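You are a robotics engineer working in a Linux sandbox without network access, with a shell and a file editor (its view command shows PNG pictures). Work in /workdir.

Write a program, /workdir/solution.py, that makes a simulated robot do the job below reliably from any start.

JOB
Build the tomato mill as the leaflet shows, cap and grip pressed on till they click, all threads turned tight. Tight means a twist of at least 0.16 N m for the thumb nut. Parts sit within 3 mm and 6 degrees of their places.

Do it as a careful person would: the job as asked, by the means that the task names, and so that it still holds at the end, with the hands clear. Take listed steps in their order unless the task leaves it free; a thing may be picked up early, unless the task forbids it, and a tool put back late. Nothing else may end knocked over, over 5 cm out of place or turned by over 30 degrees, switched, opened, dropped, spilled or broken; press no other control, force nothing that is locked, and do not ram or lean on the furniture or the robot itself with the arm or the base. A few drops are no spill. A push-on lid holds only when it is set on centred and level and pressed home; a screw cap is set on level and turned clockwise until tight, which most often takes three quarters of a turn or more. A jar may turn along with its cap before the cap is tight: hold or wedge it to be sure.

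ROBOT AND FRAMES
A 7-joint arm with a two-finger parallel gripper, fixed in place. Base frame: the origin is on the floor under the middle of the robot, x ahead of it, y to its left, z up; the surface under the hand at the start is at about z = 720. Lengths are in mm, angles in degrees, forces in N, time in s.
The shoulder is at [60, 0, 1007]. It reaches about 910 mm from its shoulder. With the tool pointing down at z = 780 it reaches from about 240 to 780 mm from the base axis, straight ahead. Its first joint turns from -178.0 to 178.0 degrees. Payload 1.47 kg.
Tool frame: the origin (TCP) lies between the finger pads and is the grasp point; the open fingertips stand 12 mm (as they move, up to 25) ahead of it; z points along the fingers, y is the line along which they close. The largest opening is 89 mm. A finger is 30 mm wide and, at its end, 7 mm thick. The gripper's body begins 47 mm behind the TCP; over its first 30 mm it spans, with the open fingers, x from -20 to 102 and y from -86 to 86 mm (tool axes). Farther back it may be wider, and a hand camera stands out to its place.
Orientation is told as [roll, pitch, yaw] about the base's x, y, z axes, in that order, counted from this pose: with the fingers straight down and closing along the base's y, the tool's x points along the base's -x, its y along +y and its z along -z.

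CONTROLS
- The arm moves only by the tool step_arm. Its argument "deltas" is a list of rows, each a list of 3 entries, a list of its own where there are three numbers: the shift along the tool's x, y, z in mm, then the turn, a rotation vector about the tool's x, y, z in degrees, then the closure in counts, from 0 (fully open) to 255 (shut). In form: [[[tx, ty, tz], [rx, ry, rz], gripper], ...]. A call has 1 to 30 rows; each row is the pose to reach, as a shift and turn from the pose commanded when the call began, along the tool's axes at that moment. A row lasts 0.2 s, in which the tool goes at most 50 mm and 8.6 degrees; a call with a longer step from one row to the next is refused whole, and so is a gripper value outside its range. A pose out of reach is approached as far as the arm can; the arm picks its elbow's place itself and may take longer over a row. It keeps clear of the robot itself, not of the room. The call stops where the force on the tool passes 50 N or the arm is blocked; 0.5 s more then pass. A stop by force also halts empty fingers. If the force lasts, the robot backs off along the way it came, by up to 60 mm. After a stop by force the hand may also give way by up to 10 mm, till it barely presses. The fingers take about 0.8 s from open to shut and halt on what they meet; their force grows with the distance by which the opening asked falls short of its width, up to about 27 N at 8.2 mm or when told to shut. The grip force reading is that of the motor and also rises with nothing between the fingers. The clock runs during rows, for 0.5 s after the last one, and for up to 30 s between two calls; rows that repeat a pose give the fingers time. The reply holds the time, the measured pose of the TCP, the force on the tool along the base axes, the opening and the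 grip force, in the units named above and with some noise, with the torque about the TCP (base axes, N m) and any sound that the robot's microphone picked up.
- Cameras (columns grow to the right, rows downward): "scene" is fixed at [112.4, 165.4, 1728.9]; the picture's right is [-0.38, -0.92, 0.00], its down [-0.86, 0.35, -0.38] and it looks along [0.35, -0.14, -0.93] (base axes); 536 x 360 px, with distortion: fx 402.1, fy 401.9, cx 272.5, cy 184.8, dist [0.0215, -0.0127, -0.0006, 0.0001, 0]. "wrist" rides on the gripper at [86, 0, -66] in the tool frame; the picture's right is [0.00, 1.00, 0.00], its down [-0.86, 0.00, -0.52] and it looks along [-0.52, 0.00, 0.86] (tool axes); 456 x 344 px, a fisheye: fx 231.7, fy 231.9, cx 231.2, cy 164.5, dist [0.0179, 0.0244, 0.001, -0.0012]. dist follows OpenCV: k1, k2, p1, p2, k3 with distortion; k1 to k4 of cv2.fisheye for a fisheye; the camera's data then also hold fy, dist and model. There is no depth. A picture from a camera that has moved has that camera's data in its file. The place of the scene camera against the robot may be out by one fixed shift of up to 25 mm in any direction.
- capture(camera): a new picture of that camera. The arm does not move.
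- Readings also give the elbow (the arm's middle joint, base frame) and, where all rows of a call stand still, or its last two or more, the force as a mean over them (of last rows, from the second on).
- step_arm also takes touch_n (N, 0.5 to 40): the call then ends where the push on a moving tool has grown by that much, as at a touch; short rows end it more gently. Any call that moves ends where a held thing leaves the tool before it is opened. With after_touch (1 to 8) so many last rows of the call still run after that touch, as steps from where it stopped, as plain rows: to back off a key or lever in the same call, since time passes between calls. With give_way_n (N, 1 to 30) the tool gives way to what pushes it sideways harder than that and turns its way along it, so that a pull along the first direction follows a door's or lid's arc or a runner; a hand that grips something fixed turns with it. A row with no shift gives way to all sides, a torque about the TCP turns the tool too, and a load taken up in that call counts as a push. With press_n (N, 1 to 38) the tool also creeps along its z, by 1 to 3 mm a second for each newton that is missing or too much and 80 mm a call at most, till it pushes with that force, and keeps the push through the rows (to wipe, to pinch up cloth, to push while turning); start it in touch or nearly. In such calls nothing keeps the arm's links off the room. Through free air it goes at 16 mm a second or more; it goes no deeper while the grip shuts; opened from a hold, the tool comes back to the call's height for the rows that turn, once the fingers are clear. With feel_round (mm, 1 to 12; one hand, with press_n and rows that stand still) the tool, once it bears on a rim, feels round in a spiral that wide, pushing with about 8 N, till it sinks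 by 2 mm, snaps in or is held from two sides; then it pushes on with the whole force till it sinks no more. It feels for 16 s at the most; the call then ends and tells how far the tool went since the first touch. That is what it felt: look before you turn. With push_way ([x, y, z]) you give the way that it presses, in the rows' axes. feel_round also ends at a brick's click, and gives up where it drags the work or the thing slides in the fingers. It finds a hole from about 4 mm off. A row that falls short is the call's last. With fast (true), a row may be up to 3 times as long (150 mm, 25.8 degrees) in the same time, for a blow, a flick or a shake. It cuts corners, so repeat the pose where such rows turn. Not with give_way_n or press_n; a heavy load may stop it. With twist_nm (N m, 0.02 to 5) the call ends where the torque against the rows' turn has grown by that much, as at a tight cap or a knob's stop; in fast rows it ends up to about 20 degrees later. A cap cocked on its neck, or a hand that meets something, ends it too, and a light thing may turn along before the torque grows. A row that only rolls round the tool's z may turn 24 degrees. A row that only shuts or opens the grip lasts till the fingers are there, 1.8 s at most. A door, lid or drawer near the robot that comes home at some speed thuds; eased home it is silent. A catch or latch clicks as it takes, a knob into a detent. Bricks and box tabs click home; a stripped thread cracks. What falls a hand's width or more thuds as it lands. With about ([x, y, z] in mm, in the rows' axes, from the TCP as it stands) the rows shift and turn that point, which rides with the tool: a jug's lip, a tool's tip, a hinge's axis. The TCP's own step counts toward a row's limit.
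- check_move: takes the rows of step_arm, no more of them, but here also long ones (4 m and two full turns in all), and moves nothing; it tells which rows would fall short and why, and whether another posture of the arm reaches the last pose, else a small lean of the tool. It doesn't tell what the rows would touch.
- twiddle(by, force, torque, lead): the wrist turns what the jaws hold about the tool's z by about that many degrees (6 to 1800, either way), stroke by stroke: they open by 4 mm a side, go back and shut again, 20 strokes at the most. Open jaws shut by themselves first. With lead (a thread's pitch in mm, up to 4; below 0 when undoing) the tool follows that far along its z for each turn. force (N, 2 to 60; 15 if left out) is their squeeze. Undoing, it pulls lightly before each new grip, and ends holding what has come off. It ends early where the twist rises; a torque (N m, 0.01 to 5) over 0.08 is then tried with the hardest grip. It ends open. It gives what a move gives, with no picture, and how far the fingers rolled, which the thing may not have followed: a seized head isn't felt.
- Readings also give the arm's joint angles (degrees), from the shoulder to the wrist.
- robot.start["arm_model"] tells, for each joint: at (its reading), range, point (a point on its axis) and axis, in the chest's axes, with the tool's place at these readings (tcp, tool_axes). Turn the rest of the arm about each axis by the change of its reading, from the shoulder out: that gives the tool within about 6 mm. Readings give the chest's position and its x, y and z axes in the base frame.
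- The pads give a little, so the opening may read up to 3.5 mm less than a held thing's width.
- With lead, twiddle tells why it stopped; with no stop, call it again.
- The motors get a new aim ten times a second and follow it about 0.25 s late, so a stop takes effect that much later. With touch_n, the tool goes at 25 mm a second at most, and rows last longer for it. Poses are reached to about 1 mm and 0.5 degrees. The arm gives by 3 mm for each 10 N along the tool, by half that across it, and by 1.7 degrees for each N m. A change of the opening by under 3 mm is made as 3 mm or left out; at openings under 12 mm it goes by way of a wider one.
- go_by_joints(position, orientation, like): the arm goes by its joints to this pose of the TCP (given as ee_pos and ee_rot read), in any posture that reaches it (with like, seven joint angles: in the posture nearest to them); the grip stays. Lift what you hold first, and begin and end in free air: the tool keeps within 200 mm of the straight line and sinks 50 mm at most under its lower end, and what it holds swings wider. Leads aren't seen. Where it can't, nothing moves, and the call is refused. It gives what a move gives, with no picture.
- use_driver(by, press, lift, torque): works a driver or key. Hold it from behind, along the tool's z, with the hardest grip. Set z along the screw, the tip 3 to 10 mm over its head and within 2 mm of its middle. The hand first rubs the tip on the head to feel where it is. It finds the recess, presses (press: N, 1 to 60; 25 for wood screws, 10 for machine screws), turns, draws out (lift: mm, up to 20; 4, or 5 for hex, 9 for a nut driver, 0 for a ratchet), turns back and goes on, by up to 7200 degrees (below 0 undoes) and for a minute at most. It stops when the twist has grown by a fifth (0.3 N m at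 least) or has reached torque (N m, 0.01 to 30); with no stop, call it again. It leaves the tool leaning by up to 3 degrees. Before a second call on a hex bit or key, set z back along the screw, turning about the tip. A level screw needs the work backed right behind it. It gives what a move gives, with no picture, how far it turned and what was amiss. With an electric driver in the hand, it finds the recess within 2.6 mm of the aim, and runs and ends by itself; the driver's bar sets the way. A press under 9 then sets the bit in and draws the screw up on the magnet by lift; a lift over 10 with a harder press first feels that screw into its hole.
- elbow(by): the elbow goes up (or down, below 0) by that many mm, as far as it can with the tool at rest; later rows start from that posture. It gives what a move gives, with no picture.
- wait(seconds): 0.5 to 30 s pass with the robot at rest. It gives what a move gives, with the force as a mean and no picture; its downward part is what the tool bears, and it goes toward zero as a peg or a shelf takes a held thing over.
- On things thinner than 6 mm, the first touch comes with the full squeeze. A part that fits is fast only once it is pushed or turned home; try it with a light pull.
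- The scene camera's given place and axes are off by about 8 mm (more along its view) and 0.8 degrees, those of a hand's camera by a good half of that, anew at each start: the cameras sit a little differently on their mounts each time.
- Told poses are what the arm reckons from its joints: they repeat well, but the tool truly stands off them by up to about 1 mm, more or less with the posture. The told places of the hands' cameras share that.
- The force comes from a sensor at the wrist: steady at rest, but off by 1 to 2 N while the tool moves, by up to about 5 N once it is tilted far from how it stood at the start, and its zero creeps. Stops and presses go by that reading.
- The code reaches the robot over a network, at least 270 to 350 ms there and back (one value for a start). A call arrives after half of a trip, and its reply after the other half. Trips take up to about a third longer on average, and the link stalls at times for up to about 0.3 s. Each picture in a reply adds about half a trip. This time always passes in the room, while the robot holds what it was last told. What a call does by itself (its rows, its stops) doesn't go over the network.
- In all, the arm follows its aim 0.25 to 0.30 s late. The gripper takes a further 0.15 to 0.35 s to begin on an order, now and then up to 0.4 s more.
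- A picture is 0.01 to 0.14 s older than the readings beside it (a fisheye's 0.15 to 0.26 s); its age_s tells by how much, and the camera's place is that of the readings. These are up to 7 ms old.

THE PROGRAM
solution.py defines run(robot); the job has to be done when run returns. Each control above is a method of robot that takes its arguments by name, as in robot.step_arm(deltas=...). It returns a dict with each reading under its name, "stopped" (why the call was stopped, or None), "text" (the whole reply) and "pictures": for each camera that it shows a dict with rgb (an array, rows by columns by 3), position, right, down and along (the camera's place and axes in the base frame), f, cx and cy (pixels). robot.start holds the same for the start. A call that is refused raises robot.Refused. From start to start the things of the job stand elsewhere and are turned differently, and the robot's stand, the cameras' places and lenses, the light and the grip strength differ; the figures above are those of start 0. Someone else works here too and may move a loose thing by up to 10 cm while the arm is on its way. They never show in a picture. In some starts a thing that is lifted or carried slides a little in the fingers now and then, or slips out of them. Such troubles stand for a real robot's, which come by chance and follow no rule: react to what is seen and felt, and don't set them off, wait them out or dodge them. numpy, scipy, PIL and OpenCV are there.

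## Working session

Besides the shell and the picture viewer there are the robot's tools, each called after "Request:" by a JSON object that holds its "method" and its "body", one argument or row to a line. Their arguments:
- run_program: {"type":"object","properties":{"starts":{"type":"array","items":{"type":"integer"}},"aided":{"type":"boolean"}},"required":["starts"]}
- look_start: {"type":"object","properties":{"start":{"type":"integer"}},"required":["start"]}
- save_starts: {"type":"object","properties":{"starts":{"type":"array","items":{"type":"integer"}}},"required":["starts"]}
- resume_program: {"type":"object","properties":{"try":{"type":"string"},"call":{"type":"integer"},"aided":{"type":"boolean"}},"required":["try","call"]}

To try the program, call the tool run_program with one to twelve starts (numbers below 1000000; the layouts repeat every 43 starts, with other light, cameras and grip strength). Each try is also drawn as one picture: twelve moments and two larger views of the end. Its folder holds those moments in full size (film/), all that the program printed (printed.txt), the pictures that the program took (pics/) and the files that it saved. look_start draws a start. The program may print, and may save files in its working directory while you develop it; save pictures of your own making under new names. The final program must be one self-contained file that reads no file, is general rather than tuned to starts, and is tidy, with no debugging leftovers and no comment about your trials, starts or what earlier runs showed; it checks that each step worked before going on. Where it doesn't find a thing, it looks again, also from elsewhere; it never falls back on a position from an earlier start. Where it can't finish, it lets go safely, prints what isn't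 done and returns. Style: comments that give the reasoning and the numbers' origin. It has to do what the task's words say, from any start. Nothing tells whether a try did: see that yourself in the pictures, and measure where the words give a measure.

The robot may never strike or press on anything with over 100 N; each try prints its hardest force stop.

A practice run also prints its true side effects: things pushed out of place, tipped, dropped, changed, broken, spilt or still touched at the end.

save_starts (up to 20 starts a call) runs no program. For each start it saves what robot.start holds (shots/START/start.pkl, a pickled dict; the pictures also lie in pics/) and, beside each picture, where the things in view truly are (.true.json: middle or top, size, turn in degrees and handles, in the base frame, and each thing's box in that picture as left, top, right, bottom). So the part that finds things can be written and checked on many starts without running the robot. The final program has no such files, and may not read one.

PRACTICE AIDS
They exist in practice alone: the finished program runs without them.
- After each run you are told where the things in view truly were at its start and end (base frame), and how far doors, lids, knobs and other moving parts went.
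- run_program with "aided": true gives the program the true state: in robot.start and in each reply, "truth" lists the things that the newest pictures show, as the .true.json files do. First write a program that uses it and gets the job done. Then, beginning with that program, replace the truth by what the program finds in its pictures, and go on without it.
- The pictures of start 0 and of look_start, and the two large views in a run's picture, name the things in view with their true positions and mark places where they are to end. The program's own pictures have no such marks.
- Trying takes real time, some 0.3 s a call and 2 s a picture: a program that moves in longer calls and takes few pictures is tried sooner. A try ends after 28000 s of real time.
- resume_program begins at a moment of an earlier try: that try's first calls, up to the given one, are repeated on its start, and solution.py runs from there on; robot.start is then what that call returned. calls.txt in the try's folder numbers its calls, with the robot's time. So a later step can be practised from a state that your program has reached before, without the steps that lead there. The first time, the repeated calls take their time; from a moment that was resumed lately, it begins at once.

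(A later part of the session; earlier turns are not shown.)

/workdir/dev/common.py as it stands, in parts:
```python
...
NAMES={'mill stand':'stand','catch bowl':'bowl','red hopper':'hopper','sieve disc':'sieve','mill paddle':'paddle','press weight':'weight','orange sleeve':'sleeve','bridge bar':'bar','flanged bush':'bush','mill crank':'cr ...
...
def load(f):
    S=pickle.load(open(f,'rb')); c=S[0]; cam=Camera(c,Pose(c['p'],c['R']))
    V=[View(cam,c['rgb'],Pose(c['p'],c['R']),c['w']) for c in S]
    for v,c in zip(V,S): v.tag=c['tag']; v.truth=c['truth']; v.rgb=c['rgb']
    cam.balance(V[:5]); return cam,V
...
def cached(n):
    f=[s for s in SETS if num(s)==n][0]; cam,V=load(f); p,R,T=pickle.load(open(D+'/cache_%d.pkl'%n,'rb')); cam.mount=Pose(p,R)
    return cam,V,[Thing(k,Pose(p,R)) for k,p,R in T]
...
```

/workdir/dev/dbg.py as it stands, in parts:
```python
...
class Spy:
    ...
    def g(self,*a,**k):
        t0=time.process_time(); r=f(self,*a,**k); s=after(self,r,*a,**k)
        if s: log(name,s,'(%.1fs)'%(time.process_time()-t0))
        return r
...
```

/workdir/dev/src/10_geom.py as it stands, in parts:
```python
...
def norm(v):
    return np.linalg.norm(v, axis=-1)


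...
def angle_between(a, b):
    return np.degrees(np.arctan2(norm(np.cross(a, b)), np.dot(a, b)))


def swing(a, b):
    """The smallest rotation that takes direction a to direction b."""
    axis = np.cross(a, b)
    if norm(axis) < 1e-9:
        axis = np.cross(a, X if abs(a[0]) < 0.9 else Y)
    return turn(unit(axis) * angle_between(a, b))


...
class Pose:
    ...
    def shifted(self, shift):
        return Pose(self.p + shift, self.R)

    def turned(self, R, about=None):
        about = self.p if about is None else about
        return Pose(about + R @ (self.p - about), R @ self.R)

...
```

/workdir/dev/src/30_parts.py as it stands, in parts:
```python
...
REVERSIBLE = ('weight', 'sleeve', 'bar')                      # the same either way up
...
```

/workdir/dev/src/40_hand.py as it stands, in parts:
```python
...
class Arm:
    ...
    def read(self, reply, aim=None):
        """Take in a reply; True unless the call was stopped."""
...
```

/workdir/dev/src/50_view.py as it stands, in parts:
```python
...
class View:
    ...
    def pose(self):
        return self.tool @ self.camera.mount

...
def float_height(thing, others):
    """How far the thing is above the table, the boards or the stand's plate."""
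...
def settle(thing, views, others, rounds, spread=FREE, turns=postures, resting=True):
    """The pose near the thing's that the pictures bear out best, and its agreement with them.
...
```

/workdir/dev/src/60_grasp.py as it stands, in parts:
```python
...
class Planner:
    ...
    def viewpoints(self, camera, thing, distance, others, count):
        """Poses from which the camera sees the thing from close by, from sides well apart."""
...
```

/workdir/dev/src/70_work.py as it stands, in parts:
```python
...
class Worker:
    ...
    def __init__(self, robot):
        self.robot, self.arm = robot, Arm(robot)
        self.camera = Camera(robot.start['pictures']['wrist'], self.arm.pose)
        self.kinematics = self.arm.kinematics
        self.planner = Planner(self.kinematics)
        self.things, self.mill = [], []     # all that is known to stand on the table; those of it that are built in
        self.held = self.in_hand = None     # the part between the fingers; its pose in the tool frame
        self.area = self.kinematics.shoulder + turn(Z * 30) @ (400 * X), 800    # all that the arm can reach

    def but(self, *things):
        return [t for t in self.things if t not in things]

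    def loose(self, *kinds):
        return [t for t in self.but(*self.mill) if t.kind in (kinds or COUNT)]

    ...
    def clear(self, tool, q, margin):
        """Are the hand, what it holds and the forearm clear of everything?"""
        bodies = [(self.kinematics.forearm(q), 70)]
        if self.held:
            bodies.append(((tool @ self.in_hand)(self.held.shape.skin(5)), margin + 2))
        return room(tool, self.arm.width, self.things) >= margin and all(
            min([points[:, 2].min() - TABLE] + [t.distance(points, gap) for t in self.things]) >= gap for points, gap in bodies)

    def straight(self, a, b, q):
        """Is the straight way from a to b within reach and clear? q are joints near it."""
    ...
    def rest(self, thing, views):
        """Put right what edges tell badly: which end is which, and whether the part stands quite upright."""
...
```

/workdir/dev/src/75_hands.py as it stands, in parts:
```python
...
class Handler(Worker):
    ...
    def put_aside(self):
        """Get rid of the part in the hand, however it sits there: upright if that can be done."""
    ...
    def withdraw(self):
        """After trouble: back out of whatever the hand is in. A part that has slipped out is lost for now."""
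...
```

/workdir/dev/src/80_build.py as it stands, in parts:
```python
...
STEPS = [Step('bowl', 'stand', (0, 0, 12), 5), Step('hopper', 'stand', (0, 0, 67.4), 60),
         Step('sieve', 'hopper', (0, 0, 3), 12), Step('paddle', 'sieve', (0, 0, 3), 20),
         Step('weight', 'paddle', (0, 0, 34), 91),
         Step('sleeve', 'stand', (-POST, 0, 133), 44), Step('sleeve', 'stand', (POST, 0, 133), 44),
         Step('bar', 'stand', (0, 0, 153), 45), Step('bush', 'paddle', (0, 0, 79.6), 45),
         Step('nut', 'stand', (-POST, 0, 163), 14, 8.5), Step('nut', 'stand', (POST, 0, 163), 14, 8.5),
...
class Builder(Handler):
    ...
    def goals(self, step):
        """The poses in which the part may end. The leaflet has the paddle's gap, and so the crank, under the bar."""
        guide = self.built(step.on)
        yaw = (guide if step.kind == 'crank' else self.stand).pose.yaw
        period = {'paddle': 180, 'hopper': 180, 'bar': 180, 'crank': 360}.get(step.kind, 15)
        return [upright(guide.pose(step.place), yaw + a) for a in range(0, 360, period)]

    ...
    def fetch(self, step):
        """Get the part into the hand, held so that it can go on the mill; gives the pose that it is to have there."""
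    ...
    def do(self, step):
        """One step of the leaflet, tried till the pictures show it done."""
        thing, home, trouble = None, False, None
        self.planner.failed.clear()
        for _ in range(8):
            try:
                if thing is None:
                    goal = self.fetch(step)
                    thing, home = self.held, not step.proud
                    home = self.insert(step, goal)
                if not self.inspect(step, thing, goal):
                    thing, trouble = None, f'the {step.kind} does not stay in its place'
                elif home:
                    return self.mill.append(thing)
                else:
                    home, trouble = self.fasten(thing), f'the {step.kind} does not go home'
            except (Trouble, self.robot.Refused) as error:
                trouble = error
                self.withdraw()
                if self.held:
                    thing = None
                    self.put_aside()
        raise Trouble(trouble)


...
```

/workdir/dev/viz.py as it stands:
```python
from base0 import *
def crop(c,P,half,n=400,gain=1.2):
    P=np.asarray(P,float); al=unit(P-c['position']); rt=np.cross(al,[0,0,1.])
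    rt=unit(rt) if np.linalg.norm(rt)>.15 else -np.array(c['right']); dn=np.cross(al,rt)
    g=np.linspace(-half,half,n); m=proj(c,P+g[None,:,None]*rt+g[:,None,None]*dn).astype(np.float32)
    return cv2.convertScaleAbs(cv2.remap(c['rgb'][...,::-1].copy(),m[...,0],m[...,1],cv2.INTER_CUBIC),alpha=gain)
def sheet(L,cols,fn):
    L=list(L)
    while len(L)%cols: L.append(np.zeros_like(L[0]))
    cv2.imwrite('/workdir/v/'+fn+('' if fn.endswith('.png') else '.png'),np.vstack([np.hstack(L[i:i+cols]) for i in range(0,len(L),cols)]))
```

```bash
cd /workdir/dev; python - <<'EOF'
s=open('src/80_build.py').read()
s=s.replace("""            try:
                if thing is None:
                    goal""","""            try:
                if self.held:
                    thing = None
                    self.put_aside()
                if thing is None:
                    goal""").replace("""                self.withdraw()
                if self.held:
                    thing = None
                    self.put_aside()
""","""                self.withdraw()
""")
open('src/80_build.py','w').write(s)
s=open('src/70_work.py').read()
s=s.replace("""        self.held = self.in_hand = None     # the part between the fingers; its pose in the tool frame
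""","""        self.held = self.in_hand = None     # the part between the fingers; its pose in the tool frame
        self.span = 0.0                     # the opening read when the fingers closed on it
""")
open('src/70_work.py','w').write(s)
EOF
cat > p1.py <<'EOF'
from common import *
class Done(Exception): pass
class Fake:
    start=pickle.load(open('../shots/0/start.pkl','rb'))
class B(Builder):
    def find(s,kind): return (s.cur if s.cur.kind==kind else s.loose(kind)[0]),[]
    def locate(s,t): return [1]
    def take(s,t,v,p): s.note.append('%s(%d) lean %d c%.1f'%(t.kind,t.pose.tilt,p.hold.lean,p.hold.cost)); s.last=t
    def set_down(s,g): s.note.append('->stage tilt %d z %.0f'%(g.tilt,g.p[2])); s.last.pose=g
for n in map(int,sys.argv[1:]):
    cam,V,T=cached(n); b=B(Fake); b.camera=cam; b.things=T; b.stand=T[0]; b.mill=[T[0]]; out=[]
    for a,c2 in zip(V[8::2],V[9::2]):
        k=NAMES[a.tag[0]]; c=np.array(a.tag[1]); cand=[t for t in T if t.kind==k and norm(t.middle-c)<20]
        if cand and k!='paddle':
            best,sc=settle(cand[0],[a,c2],[t for t in T if t is not cand[0]],2)
            if sc>.3: cand[0].pose=best.pose; tl=best.pose.tilt; b.rest(cand[0],[a,c2])
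            if sc>.3 and k in('cap','grip') and abs(tl-cand[0].pose.tilt)>20 or angle_between(best.pose.axis,cand[0].pose.axis)>90 and k not in REVERSIBLE and sc>.3: out.append('FLIPPED '+k)
    for t in T[4:]:
        if t.pose.tilt<8: t.pose=t.pose.turned(swing(t.pose.axis,Z),t.middle)
        t.pose=t.pose.shifted(-Z*float_height(t,T))
    for s in STEPS:
        b.cur=th=b.loose(s.kind)[0]; b.note=[]; t0=time.time()
        try: b.planner.viewpoints(cam,th,55+.7*th.shape.radius,b.but(th),2)
        except Trouble as e: out.append(str(e))
        t1=time.time()
        try: g=b.fetch(s)
        except Trouble as e: b.note.append('FAIL %s(%d)'%(s.kind,th.pose.tilt)); g=b.goals(s)[0]
        dt=time.time()-t1; th.pose=g; t2=time.time()
        try: b.planner.viewpoints(cam,th,55+.7*th.shape.radius,b.but(th),2)
        except Trouble as e: out.append('mill: '+str(e))
        dv=time.time()-t2+t1-t0
        if len(b.note)>1 or 'lean 0' not in b.note[0] or dt>3 or dv>3: out.append(' '.join(b.note)+' %.0f+%.0fs'%(dt,dv))
        b.mill.append(th)
    print(n,'; '.join(out),flush=True)
EOF
export OMP_NUM_THREADS=1; (timeout 560 python p1.py 5 22 36 38 39 15 > o1.txt 2>&1 &) ; timeout 560 python p1.py 0 10 14 19 27 26 33 > o2.txt 2>&1; sleep 5; cat o1.txt o2.txt
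```

```text
5 weight(0) lean -30 c4.1 2+0s; FAIL nut(18) 11+1s; FAIL cap(87) 3+0s; grip(89) lean 60 c5.4 ->stage tilt 0 z 730 grip(0) lean 0 c0.6 2+0s
22 weight(0) lean -30 c4.1 2+0s; FAIL nut(43) 9+1s; nut(37) lean -15 c2.7 ->stage tilt 0 z 730 nut(0) lean 0 c1.1 2+0s; FAIL cap(178) 3+0s; grip(89) lean 60 c5.5 ->stage tilt 0 z 730 grip(0) lean 0 c0.6 2+0s
36 sieve(10) lean 15 c2.1 1+0s; weight(0) lean -15 c3.5 2+0s; crank(73) lean 60 c7.9 ->stage tilt 0 z 734 crank(0) lean 0 c1.1 2+0s; grip(94) lean 60 c7.6 ->stage tilt 0 z 730 grip(0) lean 0 c0.6 4+1s
38 weight(0) lean -30 c4.1 2+0s; grip(90) lean 60 c5.4 ->stage tilt 0 z 730 grip(0) lean 0 c0.6 2+0s
39 sieve(0) lean -15 c2.1 2+0s; weight(0) lean -30 c4.1 3+0s; FAIL nut(89) 4+0s; grip(90) lean 60 c5.4 ->stage tilt 0 z 730 grip(0) lean 0 c0.6 2+0s
15 weight(0) lean -30 c4.1 2+0s; nut(44) lean -30 c4.0 ->stage tilt 0 z 730 nut(0) lean 0 c1.1 3+0s; cap(39) lean -15 c3.5 1+0s; grip(89) lean -30 c3.9 1+0s
0 weight(0) lean -30 c4.1 2+0s; sleeve(89) lean -30 c4.5 0+0s; grip(89) lean -45 c4.7 ->stage tilt 0 z 730 grip(0) lean 0 c0.6 2+0s
10 sieve(0) lean -15 c2.1 2+0s; weight(0) lean -30 c4.1 2+0s; sleeve(89) lean -15 c3.9 ->stage tilt 0 z 730 sleeve(0) lean 0 c0.8 4+0s; nut(0) lean 0 c1.5 ->stage tilt 0 z 730 nut(0) lean 0 c1.1 3+0s; cap(0) lean -15 c2.9 2+0s; grip(115) lean -90 c6.8 ->stage tilt 90 z 741 grip(90) lean -30 c3.5 6+0s
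14 weight(28) lean -15 c2.8 1+0s; nut(55) lean -45 c5.0 ->stage tilt 0 z 730 nut(0) lean 0 c1.1 2+0s; grip(91) lean -30 c5.3 1+0s
19 sieve(0) lean -15 c2.1 2+0s; weight(0) lean -15 c3.5 2+0s; nut(44) lean -45 c5.2 ->stage tilt 0 z 730 nut(0) lean 0 c1.1 2+0s; grip(90) lean 60 c7.6 ->stage tilt 0 z 730 grip(0) lean 0 c0.6 4+0s
27 weight(26) lean -15 c2.8 1+0s; bar(0) lean 0 c3.2 ->stage tilt 0 z 730 FAIL sleeve(0) 40+0s; grip(89) lean 60 c5.2 ->stage tilt 0 z 730 grip(0) lean 0 c0.6 2+0s
26 weight(0) lean 30 c4.2 2+0s; sleeve(0) lean -15 c2.3 3+0s; grip(71) lean -45 c4.5 ->stage tilt 0 z 730 grip(0) lean 0 c0.6 3+0s
33 sieve(0) lean -15 c2.1 2+0s; weight(0) lean -30 c4.1 2+0s; cap(88) lean -30 c4.3 0+0s; grip(89) lean -30 c3.5 1+0s
```

```bash
cd /workdir; wc -l dev/src/*.py; ls dev; ls
```

```text
  109 dev/src/10_geom.py
  149 dev/src/20_solids.py
   73 dev/src/30_parts.py
  147 dev/src/40_hand.py
  351 dev/src/50_view.py
  177 dev/src/60_grasp.py
  200 dev/src/70_work.py
  132 dev/src/75_hands.py
  187 dev/src/80_build.py
 1525 total
base0.py
c1.py
c2.py
c3.py
cache_0.pkl
cache_10.pkl
cache_14.pkl
cache_15.pkl
cache_19.pkl
cache_2.pkl
cache_22.pkl
cache_26.pkl
cache_27.pkl
cache_33.pkl
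cache_36.pkl
cache_38.pkl
cache_39.pkl
cache_4.pkl
cache_5.pkl
common.py
d1.py
d2.py
d3.py
d4.py
d5.py
d6.py
dbg.py
e1.py
e2.py
hooks.py
keep.pkl
m1.pkl
m1.py
m2.py
m3.py
meas.py
mk.py
o1.txt
o2.txt
p1.py
q1.py
q2.py
shapes0.py
src
src_v1
viz.py
x.py
x0.py
xx.py
dev
pics
runs
shots
solution.py
start0
v
```

```bash
cd /workdir/dev/src; cat 10_geom.py 20_solids.py 30_parts.py
```

```text
import functools
import itertools
from typing import NamedTuple

import cv2
import numpy as np
from scipy.spatial import KDTree
from scipy.spatial.transform import Rotation

X, Y, Z = np.eye(3)
DOWN = np.diag([-1.0, 1.0, -1.0])   # the tool's axes at roll = pitch = yaw = 0


class Trouble(Exception):
    """A step did not work out; the caller may try it again."""


# ---------------------------------------------------------------- geometry

def norm(v):
    return np.linalg.norm(v, axis=-1)


def unit(v):
    v = np.asarray(v, float)
    return v / np.maximum(norm(v), 1e-12)[..., None]


def turn(vector):
    """Rotation matrix of a rotation vector in degrees."""
    return cv2.Rodrigues(np.radians(np.asarray(vector, float)))[0]


def turn_of(matrix):
    return Rotation.from_matrix(matrix).as_rotvec(degrees=True)


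def angle_between(a, b):
    return np.degrees(np.arctan2(norm(np.cross(a, b)), np.dot(a, b)))


def swing(a, b):
    """The smallest rotation that takes direction a to direction b."""
    axis = np.cross(a, b)
    if norm(axis) < 1e-9:
        axis = np.cross(a, X if abs(a[0]) < 0.9 else Y)
    return turn(unit(axis) * angle_between(a, b))


def heading(v):
    return np.degrees(np.arctan2(v[1], v[0]))


def wrap(angle, period=360.0):
    return (angle + period / 2) % period - period / 2


class Pose:
    """A rigid placement; a @ b chains two, a(points) places points."""

    def __init__(self, p=(0, 0, 0), R=None):
        self.p = np.array(p, float)
        self.R = np.eye(3) if R is None else np.array(R, float)

    def __matmul__(self, other):
        return Pose(self(other.p), self.R @ other.R)

    def __call__(self, points):
        return np.asarray(points, float) @ self.R.T + self.p

    def local(self, points):
        return (np.asarray(points, float) - self.p) @ self.R

    def inverse(self):
        return Pose(-self.p @ self.R, self.R.T)

    def shifted(self, shift):
        return Pose(self.p + shift, self.R)

    def turned(self, R, about=None):
        about = self.p if about is None else about
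        return Pose(about + R @ (self.p - about), R @ self.R)

    @property
    def axis(self):
        return self.R[:, 2]

    @property
    def tilt(self):
        return angle_between(self.axis, Z)

    @property
    def yaw(self):
        return heading((swing(self.axis, Z) @ self.R)[:, 0])


def upright(p, yaw=0.0):
    return Pose(p, turn(Z * yaw))


def twist(a, b):
    """The angle by which two poses are turned against each other."""
    return norm(turn_of(a.R.T @ b.R))


def between(a, b, share):
    return Pose(a.p + (b.p - a.p) * share, a.R @ turn(turn_of(a.R.T @ b.R) * share))


# ---------------------------------------------------------------- solids
# Each solid tells the signed distance of points from it, and its edges as seen
# from an eye: curves, each as (points, tangents), sampled about `step` mm apart.

def line(a, b, step):
    a, b = np.asarray(a, float), np.asarray(b, float)
    n = max(1, round(norm(b - a) / step))
    return a + np.outer((np.arange(n) + 0.5) / n, b - a), np.tile(unit(b - a), (n, 1))


class Box:
    def __init__(self, x, y, z):
        low, high = np.array([x, y, z], float).T
        self.middle, self.half = (low + high) / 2, np.abs(high - low) / 2

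    def distance(self, points):
        q = np.abs(points - self.middle) - self.half
        return norm(np.maximum(q, 0)) + np.minimum(q.max(-1), 0)

    def edges(self, eye, step):
        for k, signs in itertools.product(range(3), itertools.product((-1, 1), repeat=2)):
            ends = [self.middle + self.half * np.insert(signs, k, s) for s in (-1, 1)]
            yield line(*ends, step)


class Lathe:
    """The outline [(radius, z), ...], a closed polygon, spun round a line along z."""

    def __init__(self, outline, x=0.0):
        self.outline = np.array(outline, float)
        self.origin = X * x
        self.middle = self.origin + Z * (self.outline[:, 1].min() + self.outline[:, 1].max()) / 2
        self.half = np.array([self.outline[:, 0].max()] * 2 + [np.ptp(self.outline[:, 1]) / 2])
        self.sides = [(a, b) for a, b in zip(self.outline, np.roll(self.outline, -1, 0)) if a[0] or b[0]]

    def distance(self, points):
        r, z = np.hypot(points[..., 0] - self.origin[0], points[..., 1]), points[..., 2]
        square, inside = np.full(r.shape, np.inf), np.zeros(r.shape, bool)
        for (r0, z0), (r1, z1) in self.sides:
            dr, dz, u, v = r1 - r0, z1 - z0, r - r0, z - z0
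            t = np.clip((u * dr + v * dz) / (dr * dr + dz * dz), 0, 1)
            square = np.minimum(square, (u - t * dr) ** 2 + (v - t * dz) ** 2)
            if dz:
                inside ^= ((z0 > z) != (z1 > z)) & (u < v * dr / dz)
        return np.where(inside, -1, 1) * np.sqrt(square)

    def edges(self, eye, step):
        eye = eye - self.origin
        for r, z in self.outline[self.outline[:, 0] > 0]:
            a = np.linspace(0, 2 * np.pi, max(12, 4 * round(1.6 * r / step)), endpoint=False)
            yield (self.origin + np.c_[r * np.cos(a), r * np.sin(a), z + 0 * a],
                   np.c_[-np.sin(a), np.cos(a), 0 * a])
        for (r0, z0), (r1, z1) in self.sides:
            # A cone's outline lies where its surface is tangent to the line of sight.
            if abs(z1 - z0) > 2.5:
                cosine = (r0 + (r1 - r0) * (eye[2] - z0) / (z1 - z0)) / max(norm(eye[:2]), 1e-6)
                for side in (-1, 1) if abs(cosine) < 1 else ():
                    a = np.arctan2(eye[1], eye[0]) + side * np.arccos(cosine)
                    out = np.array([np.cos(a), np.sin(a), 0])
                    yield line(self.origin + out * r0 + Z * z0, self.origin + out * r1 + Z * z1, step)


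def rod(radius, bottom, top, x=0.0):
    return Lathe([(0, bottom), (radius, bottom), (radius, top), (0, top)], x)


class Blade:
    """The paddle's blade: a 2 mm sheet that winds from one azimuth and height to another."""

    def __init__(self, radius, start, end, low, high):
        self.radius, self.start, self.span = radius, np.radians(start), np.radians(end - start)
        self.low, self.rise = low, high - low
        self.middle, self.half = Z * (low + high) / 2, np.array([radius, radius, abs(self.rise) / 2 + 2])

    def at(self, share, r):
        a = self.start + share * self.span
        return np.stack([r * np.cos(a), r * np.sin(a), self.low + share * self.rise], -1)

    def distance(self, points):
        r = np.hypot(points[..., 0], points[..., 1])
        a = np.arctan2(points[..., 1], points[..., 0])
        share = np.clip(0.5 + wrap(a - self.start - self.span / 2, 2 * np.pi) / self.span, 0, 1)
        return norm(points + Z - self.at(share, np.minimum(r, self.radius))) - 1

    def edges(self, eye, step):
        share = np.linspace(0, 1, round(abs(self.span) * self.radius / step))
        rim = self.at(share, self.radius)
        yield rim, unit(np.gradient(rim, axis=0))
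        for end in np.array([0.0, 1.0]):
            yield line(self.at(end, 12), self.at(end, self.radius), step)


class Shape:
    """The union of some solids, less some holes."""

    def __init__(self, solids, holes=()):
        self.solids, self.holes = list(solids), list(holes)
        low = np.min([s.middle - s.half for s in solids], axis=0)
        high = np.max([s.middle + s.half for s in solids], axis=0)
        self.box = Box(*zip(low, high))
        self.middle, self.radius = self.box.middle, norm(self.box.half)

    def distance(self, points):
        d = np.min([s.distance(points) for s in self.solids], axis=0)
        for hole in self.holes:
            d = np.maximum(d, -hole.distance(points))
        return d

    def edges(self, eye, step):
        curves = [c for s in self.solids + self.holes for c in s.edges(eye, step)]
        points, tangents = (np.vstack(c) for c in zip(*curves))
        on_surface = np.abs(self.distance(points)) < 0.45
        return points[on_surface], tangents[on_surface]

    @functools.cache
    def skin(self, step):
        """Points spread over the surface, about `step` mm apart."""
        axes = [np.arange(m - h - step / 2, m + h + step, step) for m, h in zip(self.middle, self.box.half)]
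        grid = np.stack(np.meshgrid(*axes), -1).reshape(-1, 3)
        grid = grid[np.abs(self.distance(grid)) < 0.6 * step]
        slope = np.stack([self.distance(grid + e) - self.distance(grid - e) for e in 0.1 * np.eye(3)], -1)
        grid -= unit(slope) * self.distance(grid)[:, None]
        return np.vstack([grid, self.edges(self.middle, step)[0]])

    def coat(self):
        """Surface points well away from the edges, where a picture shows the thing's own colour."""
        step = max(2.0, self.radius / 12)
        points = self.skin(step)
        away = KDTree(self.edges(self.middle, step / 2)[0]).query(points)[0]
        return points[away > min(step, np.percentile(away, 75))]

    def blocks(self, starts, ends, margin=0.0):
        """Which of these straight lines pass through the shape (grown by margin)?"""
        starts, ends = np.broadcast_arrays(starts, ends)
        length, way = norm(ends - starts), unit(ends - starts)
        with np.errstate(divide='ignore', invalid='ignore'):
            cuts = [(self.middle + s * (self.box.half + max(margin, 0) + 0.5) - starts) / way for s in (-1, 1)]
        t = np.maximum(np.nanmax(np.minimum(*cuts), axis=1), 0)
        last = np.minimum(np.nanmin(np.maximum(*cuts), axis=1), length)
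        hit, live = np.zeros(len(t), bool), np.flatnonzero(t < last)
        while len(live):
            d = self.distance(starts[live] + way[live] * t[live, None]) - margin
            hit[live] = d < 0
            t[live] += np.maximum(d, 0.8)
            live = live[(d >= 0) & (t[live] < last[live])]
        return hit


# ---------------------------------------------------------------- the kit
# Sizes (mm) are those of the parts, measured in close pictures. Each part's
# origin is under its middle as it stands in the mill, z up.

TABLE = 720.0     # the surface under the hand
BOARD = 730.0     # the top of the two boards on which the parts are laid out
POST = 92.0       # the posts stand this far to either side of the mill's axis


def post(x):
    return Lathe([(0, 10), (9, 10), (9, 117), (4, 117), (4, 174.5), (3, 176.5), (0, 176.5)], x)


def tube(bore, radius, height):
    return Shape([Lathe([(bore, 0), (radius, 0), (radius, height), (bore, height)])])


SHAPES = {
    'stand': Shape([Box((-110, 110), (-70, 70), (0, 10)), post(-POST), post(POST),
                    Lathe([(42.5, 10), (46.5, 10), (46.5, 14.5), (42.5, 14.5)])]),
    'bowl': Shape([Lathe([(0, 0), (39, 0), (52, 25), (57, 50.5), (54, 50.5), (35.5, 4), (0, 4)])]),
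    'hopper': Shape([Lathe([(43, 0), (53, 0), (53, 3), (69.7, 55.5), (66, 55.5), (49.5, 3), (43, 3)]),
                     Box((68, 106), (-13, 13), (50, 65.6)), Box((-106, -68), (-13, 13), (50, 65.6))],
                    [rod(4.6, 49.8, 65.8, x) for x in (-POST, POST)]),
    'sieve': Shape([Lathe([(0, 0), (48.5, 0), (48.5, 3), (6, 3), (6, 22.5), (0, 22.5)])]),
    'paddle': Shape([Lathe([(6.5, 0), (11, 0), (11, 34), (5, 34), (5, 101), (0, 101), (0, 21), (6.5, 21)]),
                     Box((-3.2, 3.2), (-3.2, 3.2), (101, 115)), rod(2.6, 115, 124.6), Blade(44, 0, 330, 30.5, 3.5)]),
    'weight': tube(5.4, 20, 16),
    'sleeve': tube(4.5, 10, 20),
    'bar': Shape([Box((-106, 106), (-15, 15), (0, 10))],
                 [rod(4.6, -0.2, 10.2, -POST), rod(4.6, -0.2, 10.2, POST), rod(8.5, -0.2, 10.2)]),
    'bush': Shape([Lathe([(5.3, 0), (8, 0), (8, 10), (13, 10), (13, 20), (5.3, 20)])]),
    'nut': Shape([Lathe([(4.2, 0), (8.3, 0), (8.3, 4), (14, 4), (14, 15), (4.2, 15)])]),
    'crank': Shape([Box((-10, 10), (-10, 10), (0, 12.4)), Box((10, 68), (-7.8, 7.8), (0.3, 8.2)), rod(4, 8.2, 33.4, 60)],
                   [Box((-3.55, 3.55), (-3.55, 3.55), (-0.2, 12.6))]),
    'cap': Shape([Lathe([(3, 0), (9.4, 0), (9.4, 12.8), (6.5, 16), (0, 16), (0, 10), (3, 10)])]),
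    'grip': Shape([Lathe([(4.1, 0), (11, 0), (11, 35), (8, 38), (0, 38), (0, 27), (4.1, 27)])]),
    'peg': Shape([rod(6, 0, 17)]),
    'board': Shape([Box((-135, 135), (-160, 160), (0, 10))]),
    'leaflet': Shape([Box((-210, 210), (0, 297), (-3, 0))]),
}

# How many there are of each part; in this order they are looked for, the easiest first.
COUNT = {'hopper': 1, 'bowl': 1, 'paddle': 1, 'sieve': 1, 'bar': 1, 'weight': 1,
         'sleeve': 2, 'nut': 2, 'cap': 1, 'bush': 1, 'crank': 1, 'grip': 1}
SMALL = ('weight', 'sleeve', 'bush', 'nut', 'cap', 'grip')    # round, and can lie any way up
REVERSIBLE = ('weight', 'sleeve', 'bar')                      # the same either way up
# After this turn about the vertical a thing at rest looks the same again; the others are round.
PERIOD = {'stand': 180, 'hopper': 180, 'bar': 180, 'board': 180, 'grip': 180, 'paddle': 360, 'crank': 360, 'leaflet': 360}
# Ways to lie, where the footprint depends on it; the leaflet leans at 63 degrees.
RESTS = {'grip': [turn(Y * 90), turn(Y * 0)], 'crank': [turn(X * a) for a in (0, 90)], 'leaflet': [turn(X * 63)]}
# Height over the table of what shows of a thing from above; 20 for the small parts.
SEEN_AT = {'stand': 10, 'board': 10, 'sieve': 12, 'hopper': 50, 'bowl': 50, 'paddle': 28}


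class Thing:
    def __init__(self, kind, pose):
        self.kind, self.shape, self.pose = kind, SHAPES[kind], pose

    @property
    def middle(self):
        return self.pose(self.shape.middle)

    def turn_over(self):
        self.pose = self.pose @ Pose().turned(turn(X * 180), self.shape.middle)

    def distance(self, points, within=60.0):
        """Least distance of these points from the thing, or `within` if that is less."""
        local = self.pose.local(points)
        local = local[(np.abs(local - self.shape.middle) < self.shape.box.half + within).all(1)]
        return self.shape.distance(local).min(initial=within)
```

```bash
cd /workdir/dev/src; cat 40_hand.py 60_grasp.py
```

```text
# ---------------------------------------------------------------- hand and arm

WIDEST = 88.8   # opening at 0 counts; it falls about evenly to nothing at 255


def tip_reach(width):
    """How far the fingertips stand ahead of the TCP: they swing on links of 55 mm."""
    return np.sqrt(55.0 ** 2 - (width / 2 - 8.9) ** 2) - 30.3


def pads(width):
    tip = tip_reach(width)
    return [Box((-15, 15), (s * width / 2, s * (width / 2 + 7)), (tip - 38, tip)) for s in (-1, 1)]


@functools.cache
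def hand_shape(width):
    """Pads, fingers, knuckles, outer links and housing, in the tool frame."""
    tip, half, boxes = tip_reach(width), width / 2, pads(width)
    link = tip - 62 - 0.22 * width
    for s in (-1, 1):
        boxes += [Box((-9, 9), (s * (half + 7), s * (half + 13)), (tip - 45, tip - 10)),
                  Box((-16, 16), (s * (half + 2), s * (half + 22)), (tip - 58, tip - 39)),
                  Box((-16, 16), (s * min(half + 2, 18), s * (half + 22)), (-50, min(tip - 52, -46))),
                  Box((-8, 8), (s * (half + 20), s * (half + 34)), (link - 15, (tip - 48 + link) / 2)),
                  Box((-8, 8), (s * (half + 30), s * (54 + 0.4 * width)), (link - 22, link + 3))]
    return Shape(boxes + [Box((-23, 23), (-54, 54), (-75, -47)), Box((-30, 30), (-54, 54), (-115, -75)),
                          Box((-40, 40), (-54, 54), (-290, -115))])


@functools.cache
def hand_points(width):
    """Points over the hand and its camera, dense enough that an 8 mm rod cannot hide between them."""
    camera = [Box((70, 110), (-13, 13), (-98, -60)), Box((30, 80), (-6, 6), (-130, -90))]
    points = []
    for box in hand_shape(width).solids + camera:
        step = 5.0 if box.half.max() < 25 else 7.5 if box.half.max() < 60 else 12.0
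        grid = np.stack(np.meshgrid(*[np.linspace(-1, 1, int(np.ceil(2 * h / step)) + 1) for h in box.half]), -1)
        grid = grid.reshape(-1, 3)
        points.append(box.middle + box.half * grid[np.abs(grid).max(1) > 0.999])
    return np.vstack(points)


class Kinematics:
    """Forward and inverse kinematics from the arm model that the robot gives."""

    def __init__(self, start):
        model = start['arm_model']
        chest = Pose(start['chest position'], np.array(start['chest axes']).T)
        self.at, self.range = np.array(model['at']), np.array(model['range'])
        self.points, self.axes = chest(model['point']), unit(np.array(model['axis']) @ chest.R.T)
        self.tool = chest @ Pose(model['tcp'], Rotation.from_matrix(np.array(model['tool_axes']).T).as_matrix())
        self.shoulder = self.points[1]

    def forward(self, q):
        """The tool's pose, and a point on each joint's axis with that axis."""
        R, p, points, axes = np.eye(3), np.zeros(3), [], []
        for point, axis, angle in zip(self.points, self.axes, q - self.at):
            points.append(R @ point + p)
            axes.append(R @ axis)
            R = R @ turn(axis * angle)
            p = points[-1] - R @ point
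        return Pose(p, R) @ self.tool, np.array(points), np.array(axes)

    def inverse(self, pose, seed=None):
        """Joint angles with the elbow up and in the arm's plane, well inside the limits; or None."""
        if norm(pose(-247 * Z) - self.shoulder) > 725:    # 247 mm back to the wrist; 649 + 76 mm of arm
            return None
        azimuth = heading(pose(-200 * Z) - self.shoulder)
        if seed is None:
            out = np.degrees(np.arctan2(pose.axis @ turn(Z * azimuth)[:, 0], -pose.axis[2]))
            yaw = Pose(R=pose.R @ DOWN).yaw
            seed = [azimuth, 15, 0, 110, 0, 55 - out, 180 - (yaw - azimuth) % 360]
        q = np.array(seed, float)
        ease = np.array([1, 1, 0.3, 1, 0.7, 1, 1])      # the third joint is to move least
        for _ in range(40):
            tool, points, axes = self.forward(q)
            error = np.r_[pose.p - tool.p, 200 * cv2.Rodrigues(pose.R @ tool.R.T)[0].ravel()]
            if norm(error) < 0.1:
                q[6] = wrap(q[6]) if abs(q[6]) > 180 else q[6]
                inside = (q > self.range[:, 0] + 8).all() and (q < self.range[:, 1] - 8).all()
                return q if inside and 22 < q[3] < 166 and abs(q[2]) < 45 and abs(q[4]) < 115 else None
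            J = np.hstack([np.cross(axes, tool.p - points), 200 * axes]).T * ease
            move = np.degrees(ease * (J.T @ np.linalg.solve(J @ J.T + 25 * np.eye(6), error)))
            q += move * min(1, 25 / np.abs(move).max())
        return None

    def forearm(self, q):
        """Points on the middle line of forearm and wrist, which are about 60 mm thick around it."""
        points = self.forward(q)[1]
        return np.vstack([np.linspace(points[3], points[4], 8), points[6:]])


class Arm:
    """The robot's controls in base-frame poses, with its latest readings."""

    def __init__(self, robot):
        self.robot, self.counts = robot, 0
        self.kinematics = Kinematics(robot.start)
        self.read(robot.start)

    def read(self, reply, aim=None):
        """Take in a reply; True unless the call was stopped."""
        self.stopped, self.text = reply.get('stopped'), reply['text']
        self.pose = Pose(reply['ee_pos'], Rotation.from_euler('xyz', reply['ee_rot'], degrees=True).as_matrix() @ DOWN)
        self.q, self.width = np.array(reply['joint angles']), reply['grip_width']
        # Rows count from the pose last commanded, about which the tool scatters by up to 1 mm.
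        # Where that pose is not known, as after a stop, the measured one stands in for it.
        known = aim and not self.stopped and norm(aim.p - self.pose.p) < 1.8 and twist(aim, self.pose) < 1
        self.aim = aim if known else self.pose
        return not self.stopped

    def step(self, poses, **options):
        """One call through these poses."""
        steps = [self.aim.inverse() @ pose for pose in poses]
        rows = [[step.p.tolist(), turn_of(step.R).tolist(), self.counts] for step in steps]
        yields = 'give_way_n' in options or 'press_n' in options
        return self.read(self.robot.step_arm(deltas=rows, **options), None if yields else poses[-1])

    def line(self, goal, stride=40.0, **options):
        """Straight to the goal, at most `stride` mm a row."""
        rows = int(max(norm(goal.p - self.aim.p) / stride, twist(self.aim, goal) / 7.5)) + 1
        poses = [between(self.aim, goal, share) for share in np.linspace(0, 1, rows + 1)[1:]]
        return all(self.step(poses[k:k + 30], **options) for k in range(0, rows, 30))

    def sink(self, height):
        """Slowly down to this height, giving way sideways, till something pushes back with 6 N."""
        while (left := self.aim.p[2] - height) > 1.5:
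            if not self.line(self.aim.shifted(-Z * min(left, 47)), 1.6, touch_n=6, give_way_n=1.5) or left < 47:
                break

    def press(self, force, rows, **options):
        """Push straight down with this force."""
        return self.step([self.aim] * rows, press_n=force, push_way=(-self.aim.R[2]).tolist(), **options)

    def by_joints(self, pose, q):
        angles = Rotation.from_matrix(pose.R @ DOWN).as_euler('xyz', degrees=True)
        return self.read(self.robot.go_by_joints(position=pose.p.tolist(), orientation=angles.tolist(), like=q.tolist()), pose)

    def jaws(self, width):
        self.counts = int(round(255 * np.clip(1 - width / WIDEST, 0, 1)))
        self.step([self.aim])

    def wait(self, seconds):
        self.read(self.robot.wait(seconds=seconds), self.aim)


# ---------------------------------------------------------------- grasps

class Hold(NamedTuple):
    tool: Pose      # the TCP in the part's frame
    width: float    # of the part between the pads
    lean: float     # of the fingers against the part's axis
    cost: float


def sites(kind):
    """Where the pads may meet a part, each as (frame, width, half height of the contact).

    The frame's y is the line of closing and its z runs down the contact.
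    """
    def across(width, bottom, top, x=0.0, spin=0):
        return Pose((x, 0, (bottom + top) / 2), turn(Z * spin) @ DOWN), width, (top - bottom) / 2

    def wall(radius, z, slope, spins):
        frames = [Pose((0, radius, z), turn(-X * slope) @ DOWN @ turn(Z * flip)) for flip in (0, 180)]
        return [(upright((0, 0, 0), spin) @ frame, 5, 10) for spin in spins for frame in frames]

    return {'bowl': wall(53.8, 41, 11, [0]), 'hopper': wall(64.6, 46, 17.3, [0, -20, 20, -40, 40]),
            'sieve': [across(12, 5, 22.5)], 'paddle': [across(10, 72, 101, 0, a) for a in range(0, 360, 15)],
            'weight': [across(40, 0, 16)], 'sleeve': [across(20, 0, 20)], 'bush': [across(26, 10, 20)],
            'bar': [across(30, 0, 10, x) for x in (0, -30, 30)], 'nut': [across(28, 4, 15)],
            'crank': [across(20, 0, 12.4, 0, a) for a in (0, 180)] + [across(78, 0, 8.2, 29, a) for a in (90, 270)],
            'cap': [across(19, 0, 12.8)], 'grip': [across(22, 10, 35)]}[kind]


@functools.cache
def holds(kind):
    """Ways to hold a part, the best first: fingers along its axis, much of it between the pads, and centred."""
    found = []
    leans = range(-135, 136, 15) if kind in SMALL + ('crank',) else range(-45, 46, 15)
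    for (frame, width, half), lean, side, depth in itertools.product(
            sites(kind), leans, (0, -6, 6, -11, 11), (-2, 0.5, 3, 5.5, 8, 11, 15)):
        R = turn(Y * lean)      # the contact's middle lies `depth` behind the fingertips and `side` off their middle
        contact = np.outer(np.linspace(-half, half, 21), Z) @ R + (side, 0, -depth)
        covered = 2 * half * np.mean((np.abs(contact[:, 0]) <= 14) & (contact[:, 2] <= -0.5))
        if covered >= 4.5:
            tool = frame @ Pose(R @ (-side, 0, depth - tip_reach(width)), R)
            cost = abs(lean) / 15 + 12 / covered + abs(side) / 15 + abs(frame.p[0]) / 20 + abs(depth - half) / 20
            found.append(Hold(tool, width, lean, cost + (kind == 'hopper') * abs(frame.p[0]) / 40))
    return sorted(found, key=lambda hold: hold.cost)


def alike(kind, pose):
    """All the poses in which the part looks and fits the same."""
    spins = np.arange(0, 360, PERIOD.get(kind, 15))
    if kind in SMALL:       # one of these keeps the line of closing level, however the part leans
        spins = np.arange(0, 360, 15) + heading(pose.R[2])
    poses = [pose @ upright((0, 0, 0), a) for a in spins]
    return poses + [p @ Pose().turned(turn(X * 180), SHAPES[kind].middle) for p in poses if kind in REVERSIBLE]


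def roughly(thing):
    """Poses up to 16 degrees nearer upright than the part's own: closing pads pull it straight by that much."""
    tips = [turn(unit(np.cross(thing.pose.axis, Z)) * a) for a in (8, 16)]
    return [pose for R in tips for pose in alike(thing.kind, thing.pose.turned(R, thing.middle))]


def room(tool, width, things, tips_only=False):
    """The hand's spare distance from the table and from these things, up to 10 mm; below 0 is too close.

    It needs 1.5 mm at the fingertips and more farther back, where errors of angle count too.
    """
    local = hand_points(round(width))
    if tips_only:
        local = local[local[:, 2] > tip_reach(width) - 1]
    points, needed = tool(local), 1.5 + 0.04 * np.maximum(norm(local[:, ::2]) - 30, 0)
    spare = min((points[:, 2] - TABLE - needed).min(), 10.0)
    for thing in things:
        if spare >= 0 and norm(thing.middle - tool.p) < thing.shape.radius + (70 if tips_only else 310):
            inner = thing.pose.local(points)
            near = (np.abs(inner - thing.shape.middle) < thing.shape.box.half + 22).all(1)
            spare = (thing.shape.distance(inner[near]) - needed[near]).min(initial=spare)
    return spare


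def backed(tool, distance):
    return tool.shifted(-tool.axis * distance)


class Plan(NamedTuple):
    hold: Hold
    pick: Pose      # the tool as it takes the part
    opening: float
    goal: Pose      # the part where it is set down


STAND_OFF = 50.0    # from this far back the hand has its last look before it takes a part
LIFT = 45.0         # a part goes straight up this far, past its neighbours


class Planner:
    """Finds poses of the hand that the arm can reach and in which it touches nothing it should not."""

    def __init__(self, kinematics):
        self.kinematics = kinematics
        self.failed = []    # poses of the tool that were of no use

    def ease(self, tools):
        """How comfortably the arm reaches all these poses, from 0 down; None if it does not."""
        q, ease = None, 0.0
        for tool in tools:
            q = self.kinematics.inverse(tool, q)
            if q is None or abs(q[6]) > 160:
                return None
            # Least comfortable: the elbow nearly straight, the wrist straight or much twisted, the hand rolled far.
            ease = min(ease, -max(50 - q[3], 0) / 10 - max(25 - abs(q[5]), 0) / 8 - abs(q[4]) / 60 - abs(q[6]) / 120)
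        return ease

    def promising(self, tool, width, things):
        """A quick test: the fingers point within 65 degrees of down, their tips are free, and it has not failed before."""
        return (tool.axis[2] < -0.42 and not any(norm(tool.p - f.p) < 12 and twist(tool, f) < 25 for f in self.failed)
                and room(tool, width, things, True) >= 0)

    def rate(self, tool, width, opening, rise, things):
        """How good a place this is to take or leave a part that goes `rise` mm straight up; None if none."""
        if not self.promising(tool, width, things) or (spare := room(tool, opening, things)) < 0:
            return None
        ease = self.ease([tool, tool.shifted(Z * rise), backed(tool, STAND_OFF)])
        if ease is None:
            return None
        way = [(backed(tool, d), opening) for d in (10, 22, 35, STAND_OFF)]
        way += [(tool.shifted(Z * h), width) for h in np.linspace(0, rise, 4)]
        for pose, gap in way:
            if (spare := min(spare, room(pose, gap, things))) < 0:
                return None
        return ease + min(spare, 6) / 3

    def best(self, tool, width, opening, poses, rise, things):
        """The best of these poses for a part that is held by `tool`, or None."""
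        rated = [(self.rate(pose @ tool, width, opening, rise, things), pose) for pose in poses]
        return max((pair for pair in rated if pair[0] is not None), key=lambda pair: pair[0], default=(0, None))[1]

    def plan(self, choice, kind, starts, goals, rise, others):
        """The first of these holds with which the part can be taken at a start and set down at a goal; or None."""
        alone = Thing(kind, Pose(Z * 2 * TABLE))
        for hold in choice:
            if not (any(self.promising(start @ hold.tool, hold.width, others) for start in starts)
                    and any(room(goal @ hold.tool, hold.width, others) >= 0 for goal in goals[::len(goals) // 9 + 1])):
                continue
            for opening in np.minimum(max(hold.width, 10) + np.array([15, 8]), WIDEST):
                if all(room(backed(alone.pose @ hold.tool, d), opening, [alone]) > -0.5 for d in (0, 15, 30)):
                    start = self.best(hold.tool, hold.width, opening, starts, LIFT, others)
                    if start:
                        goal = self.best(hold.tool, hold.width, hold.width + 8, goals, rise, others)
                        if goal:
                            return Plan(hold, start @ hold.tool, opening, goal)
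                        break
        return None

    def viewpoints(self, camera, thing, distance, others, count):
        """Poses from which the camera sees the thing from close by, from sides well apart."""
        outward, options = turn(Z * heading(thing.middle - self.kinematics.shoulder)), []
        screens = [t for t in others if t.kind != 'board']
        for farther, lean in itertools.product((0, 40, 80, 130), (0, 15, 30, -15, 42)):
            found = []
            for roll in range(30, 331, 30):
                tool = backed(Pose(thing.middle, outward @ turn(-Y * lean) @ turn(Z * roll) @ DOWN), distance + farther)
                if room(tool, WIDEST, others + [thing]) >= 10 and self.ease([tool]) is not None:
                    eye, points = (tool @ camera.mount).p, thing.pose(thing.shape.coat)
                    hidden = [t.shape.blocks(t.pose.local(points), t.pose.local(eye), -0.5) for t in screens]
                    found.append((roll, tool, np.any(hidden, axis=0).mean()))
            for chosen in itertools.combinations(found, count):
                rolls, tools, hidden = zip(*chosen)
                if (np.diff(rolls) >= 60).all():    # best: little hidden, close, upright and 120 degrees apart
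                    spread = norm(180 + 60 * np.arange(1 - count, count, 2) - rolls)
                    options.append((max(hidden) + farther / 400 + abs(lean) / 300 + spread / 600, tools))
            if options and min(cost for cost, _ in options) < 0.3 + farther / 150:
                break
        if not options:
            raise Trouble(f'no place from which to see the {thing.kind}')
        return list(min(options, key=lambda option: option[0])[1])
```

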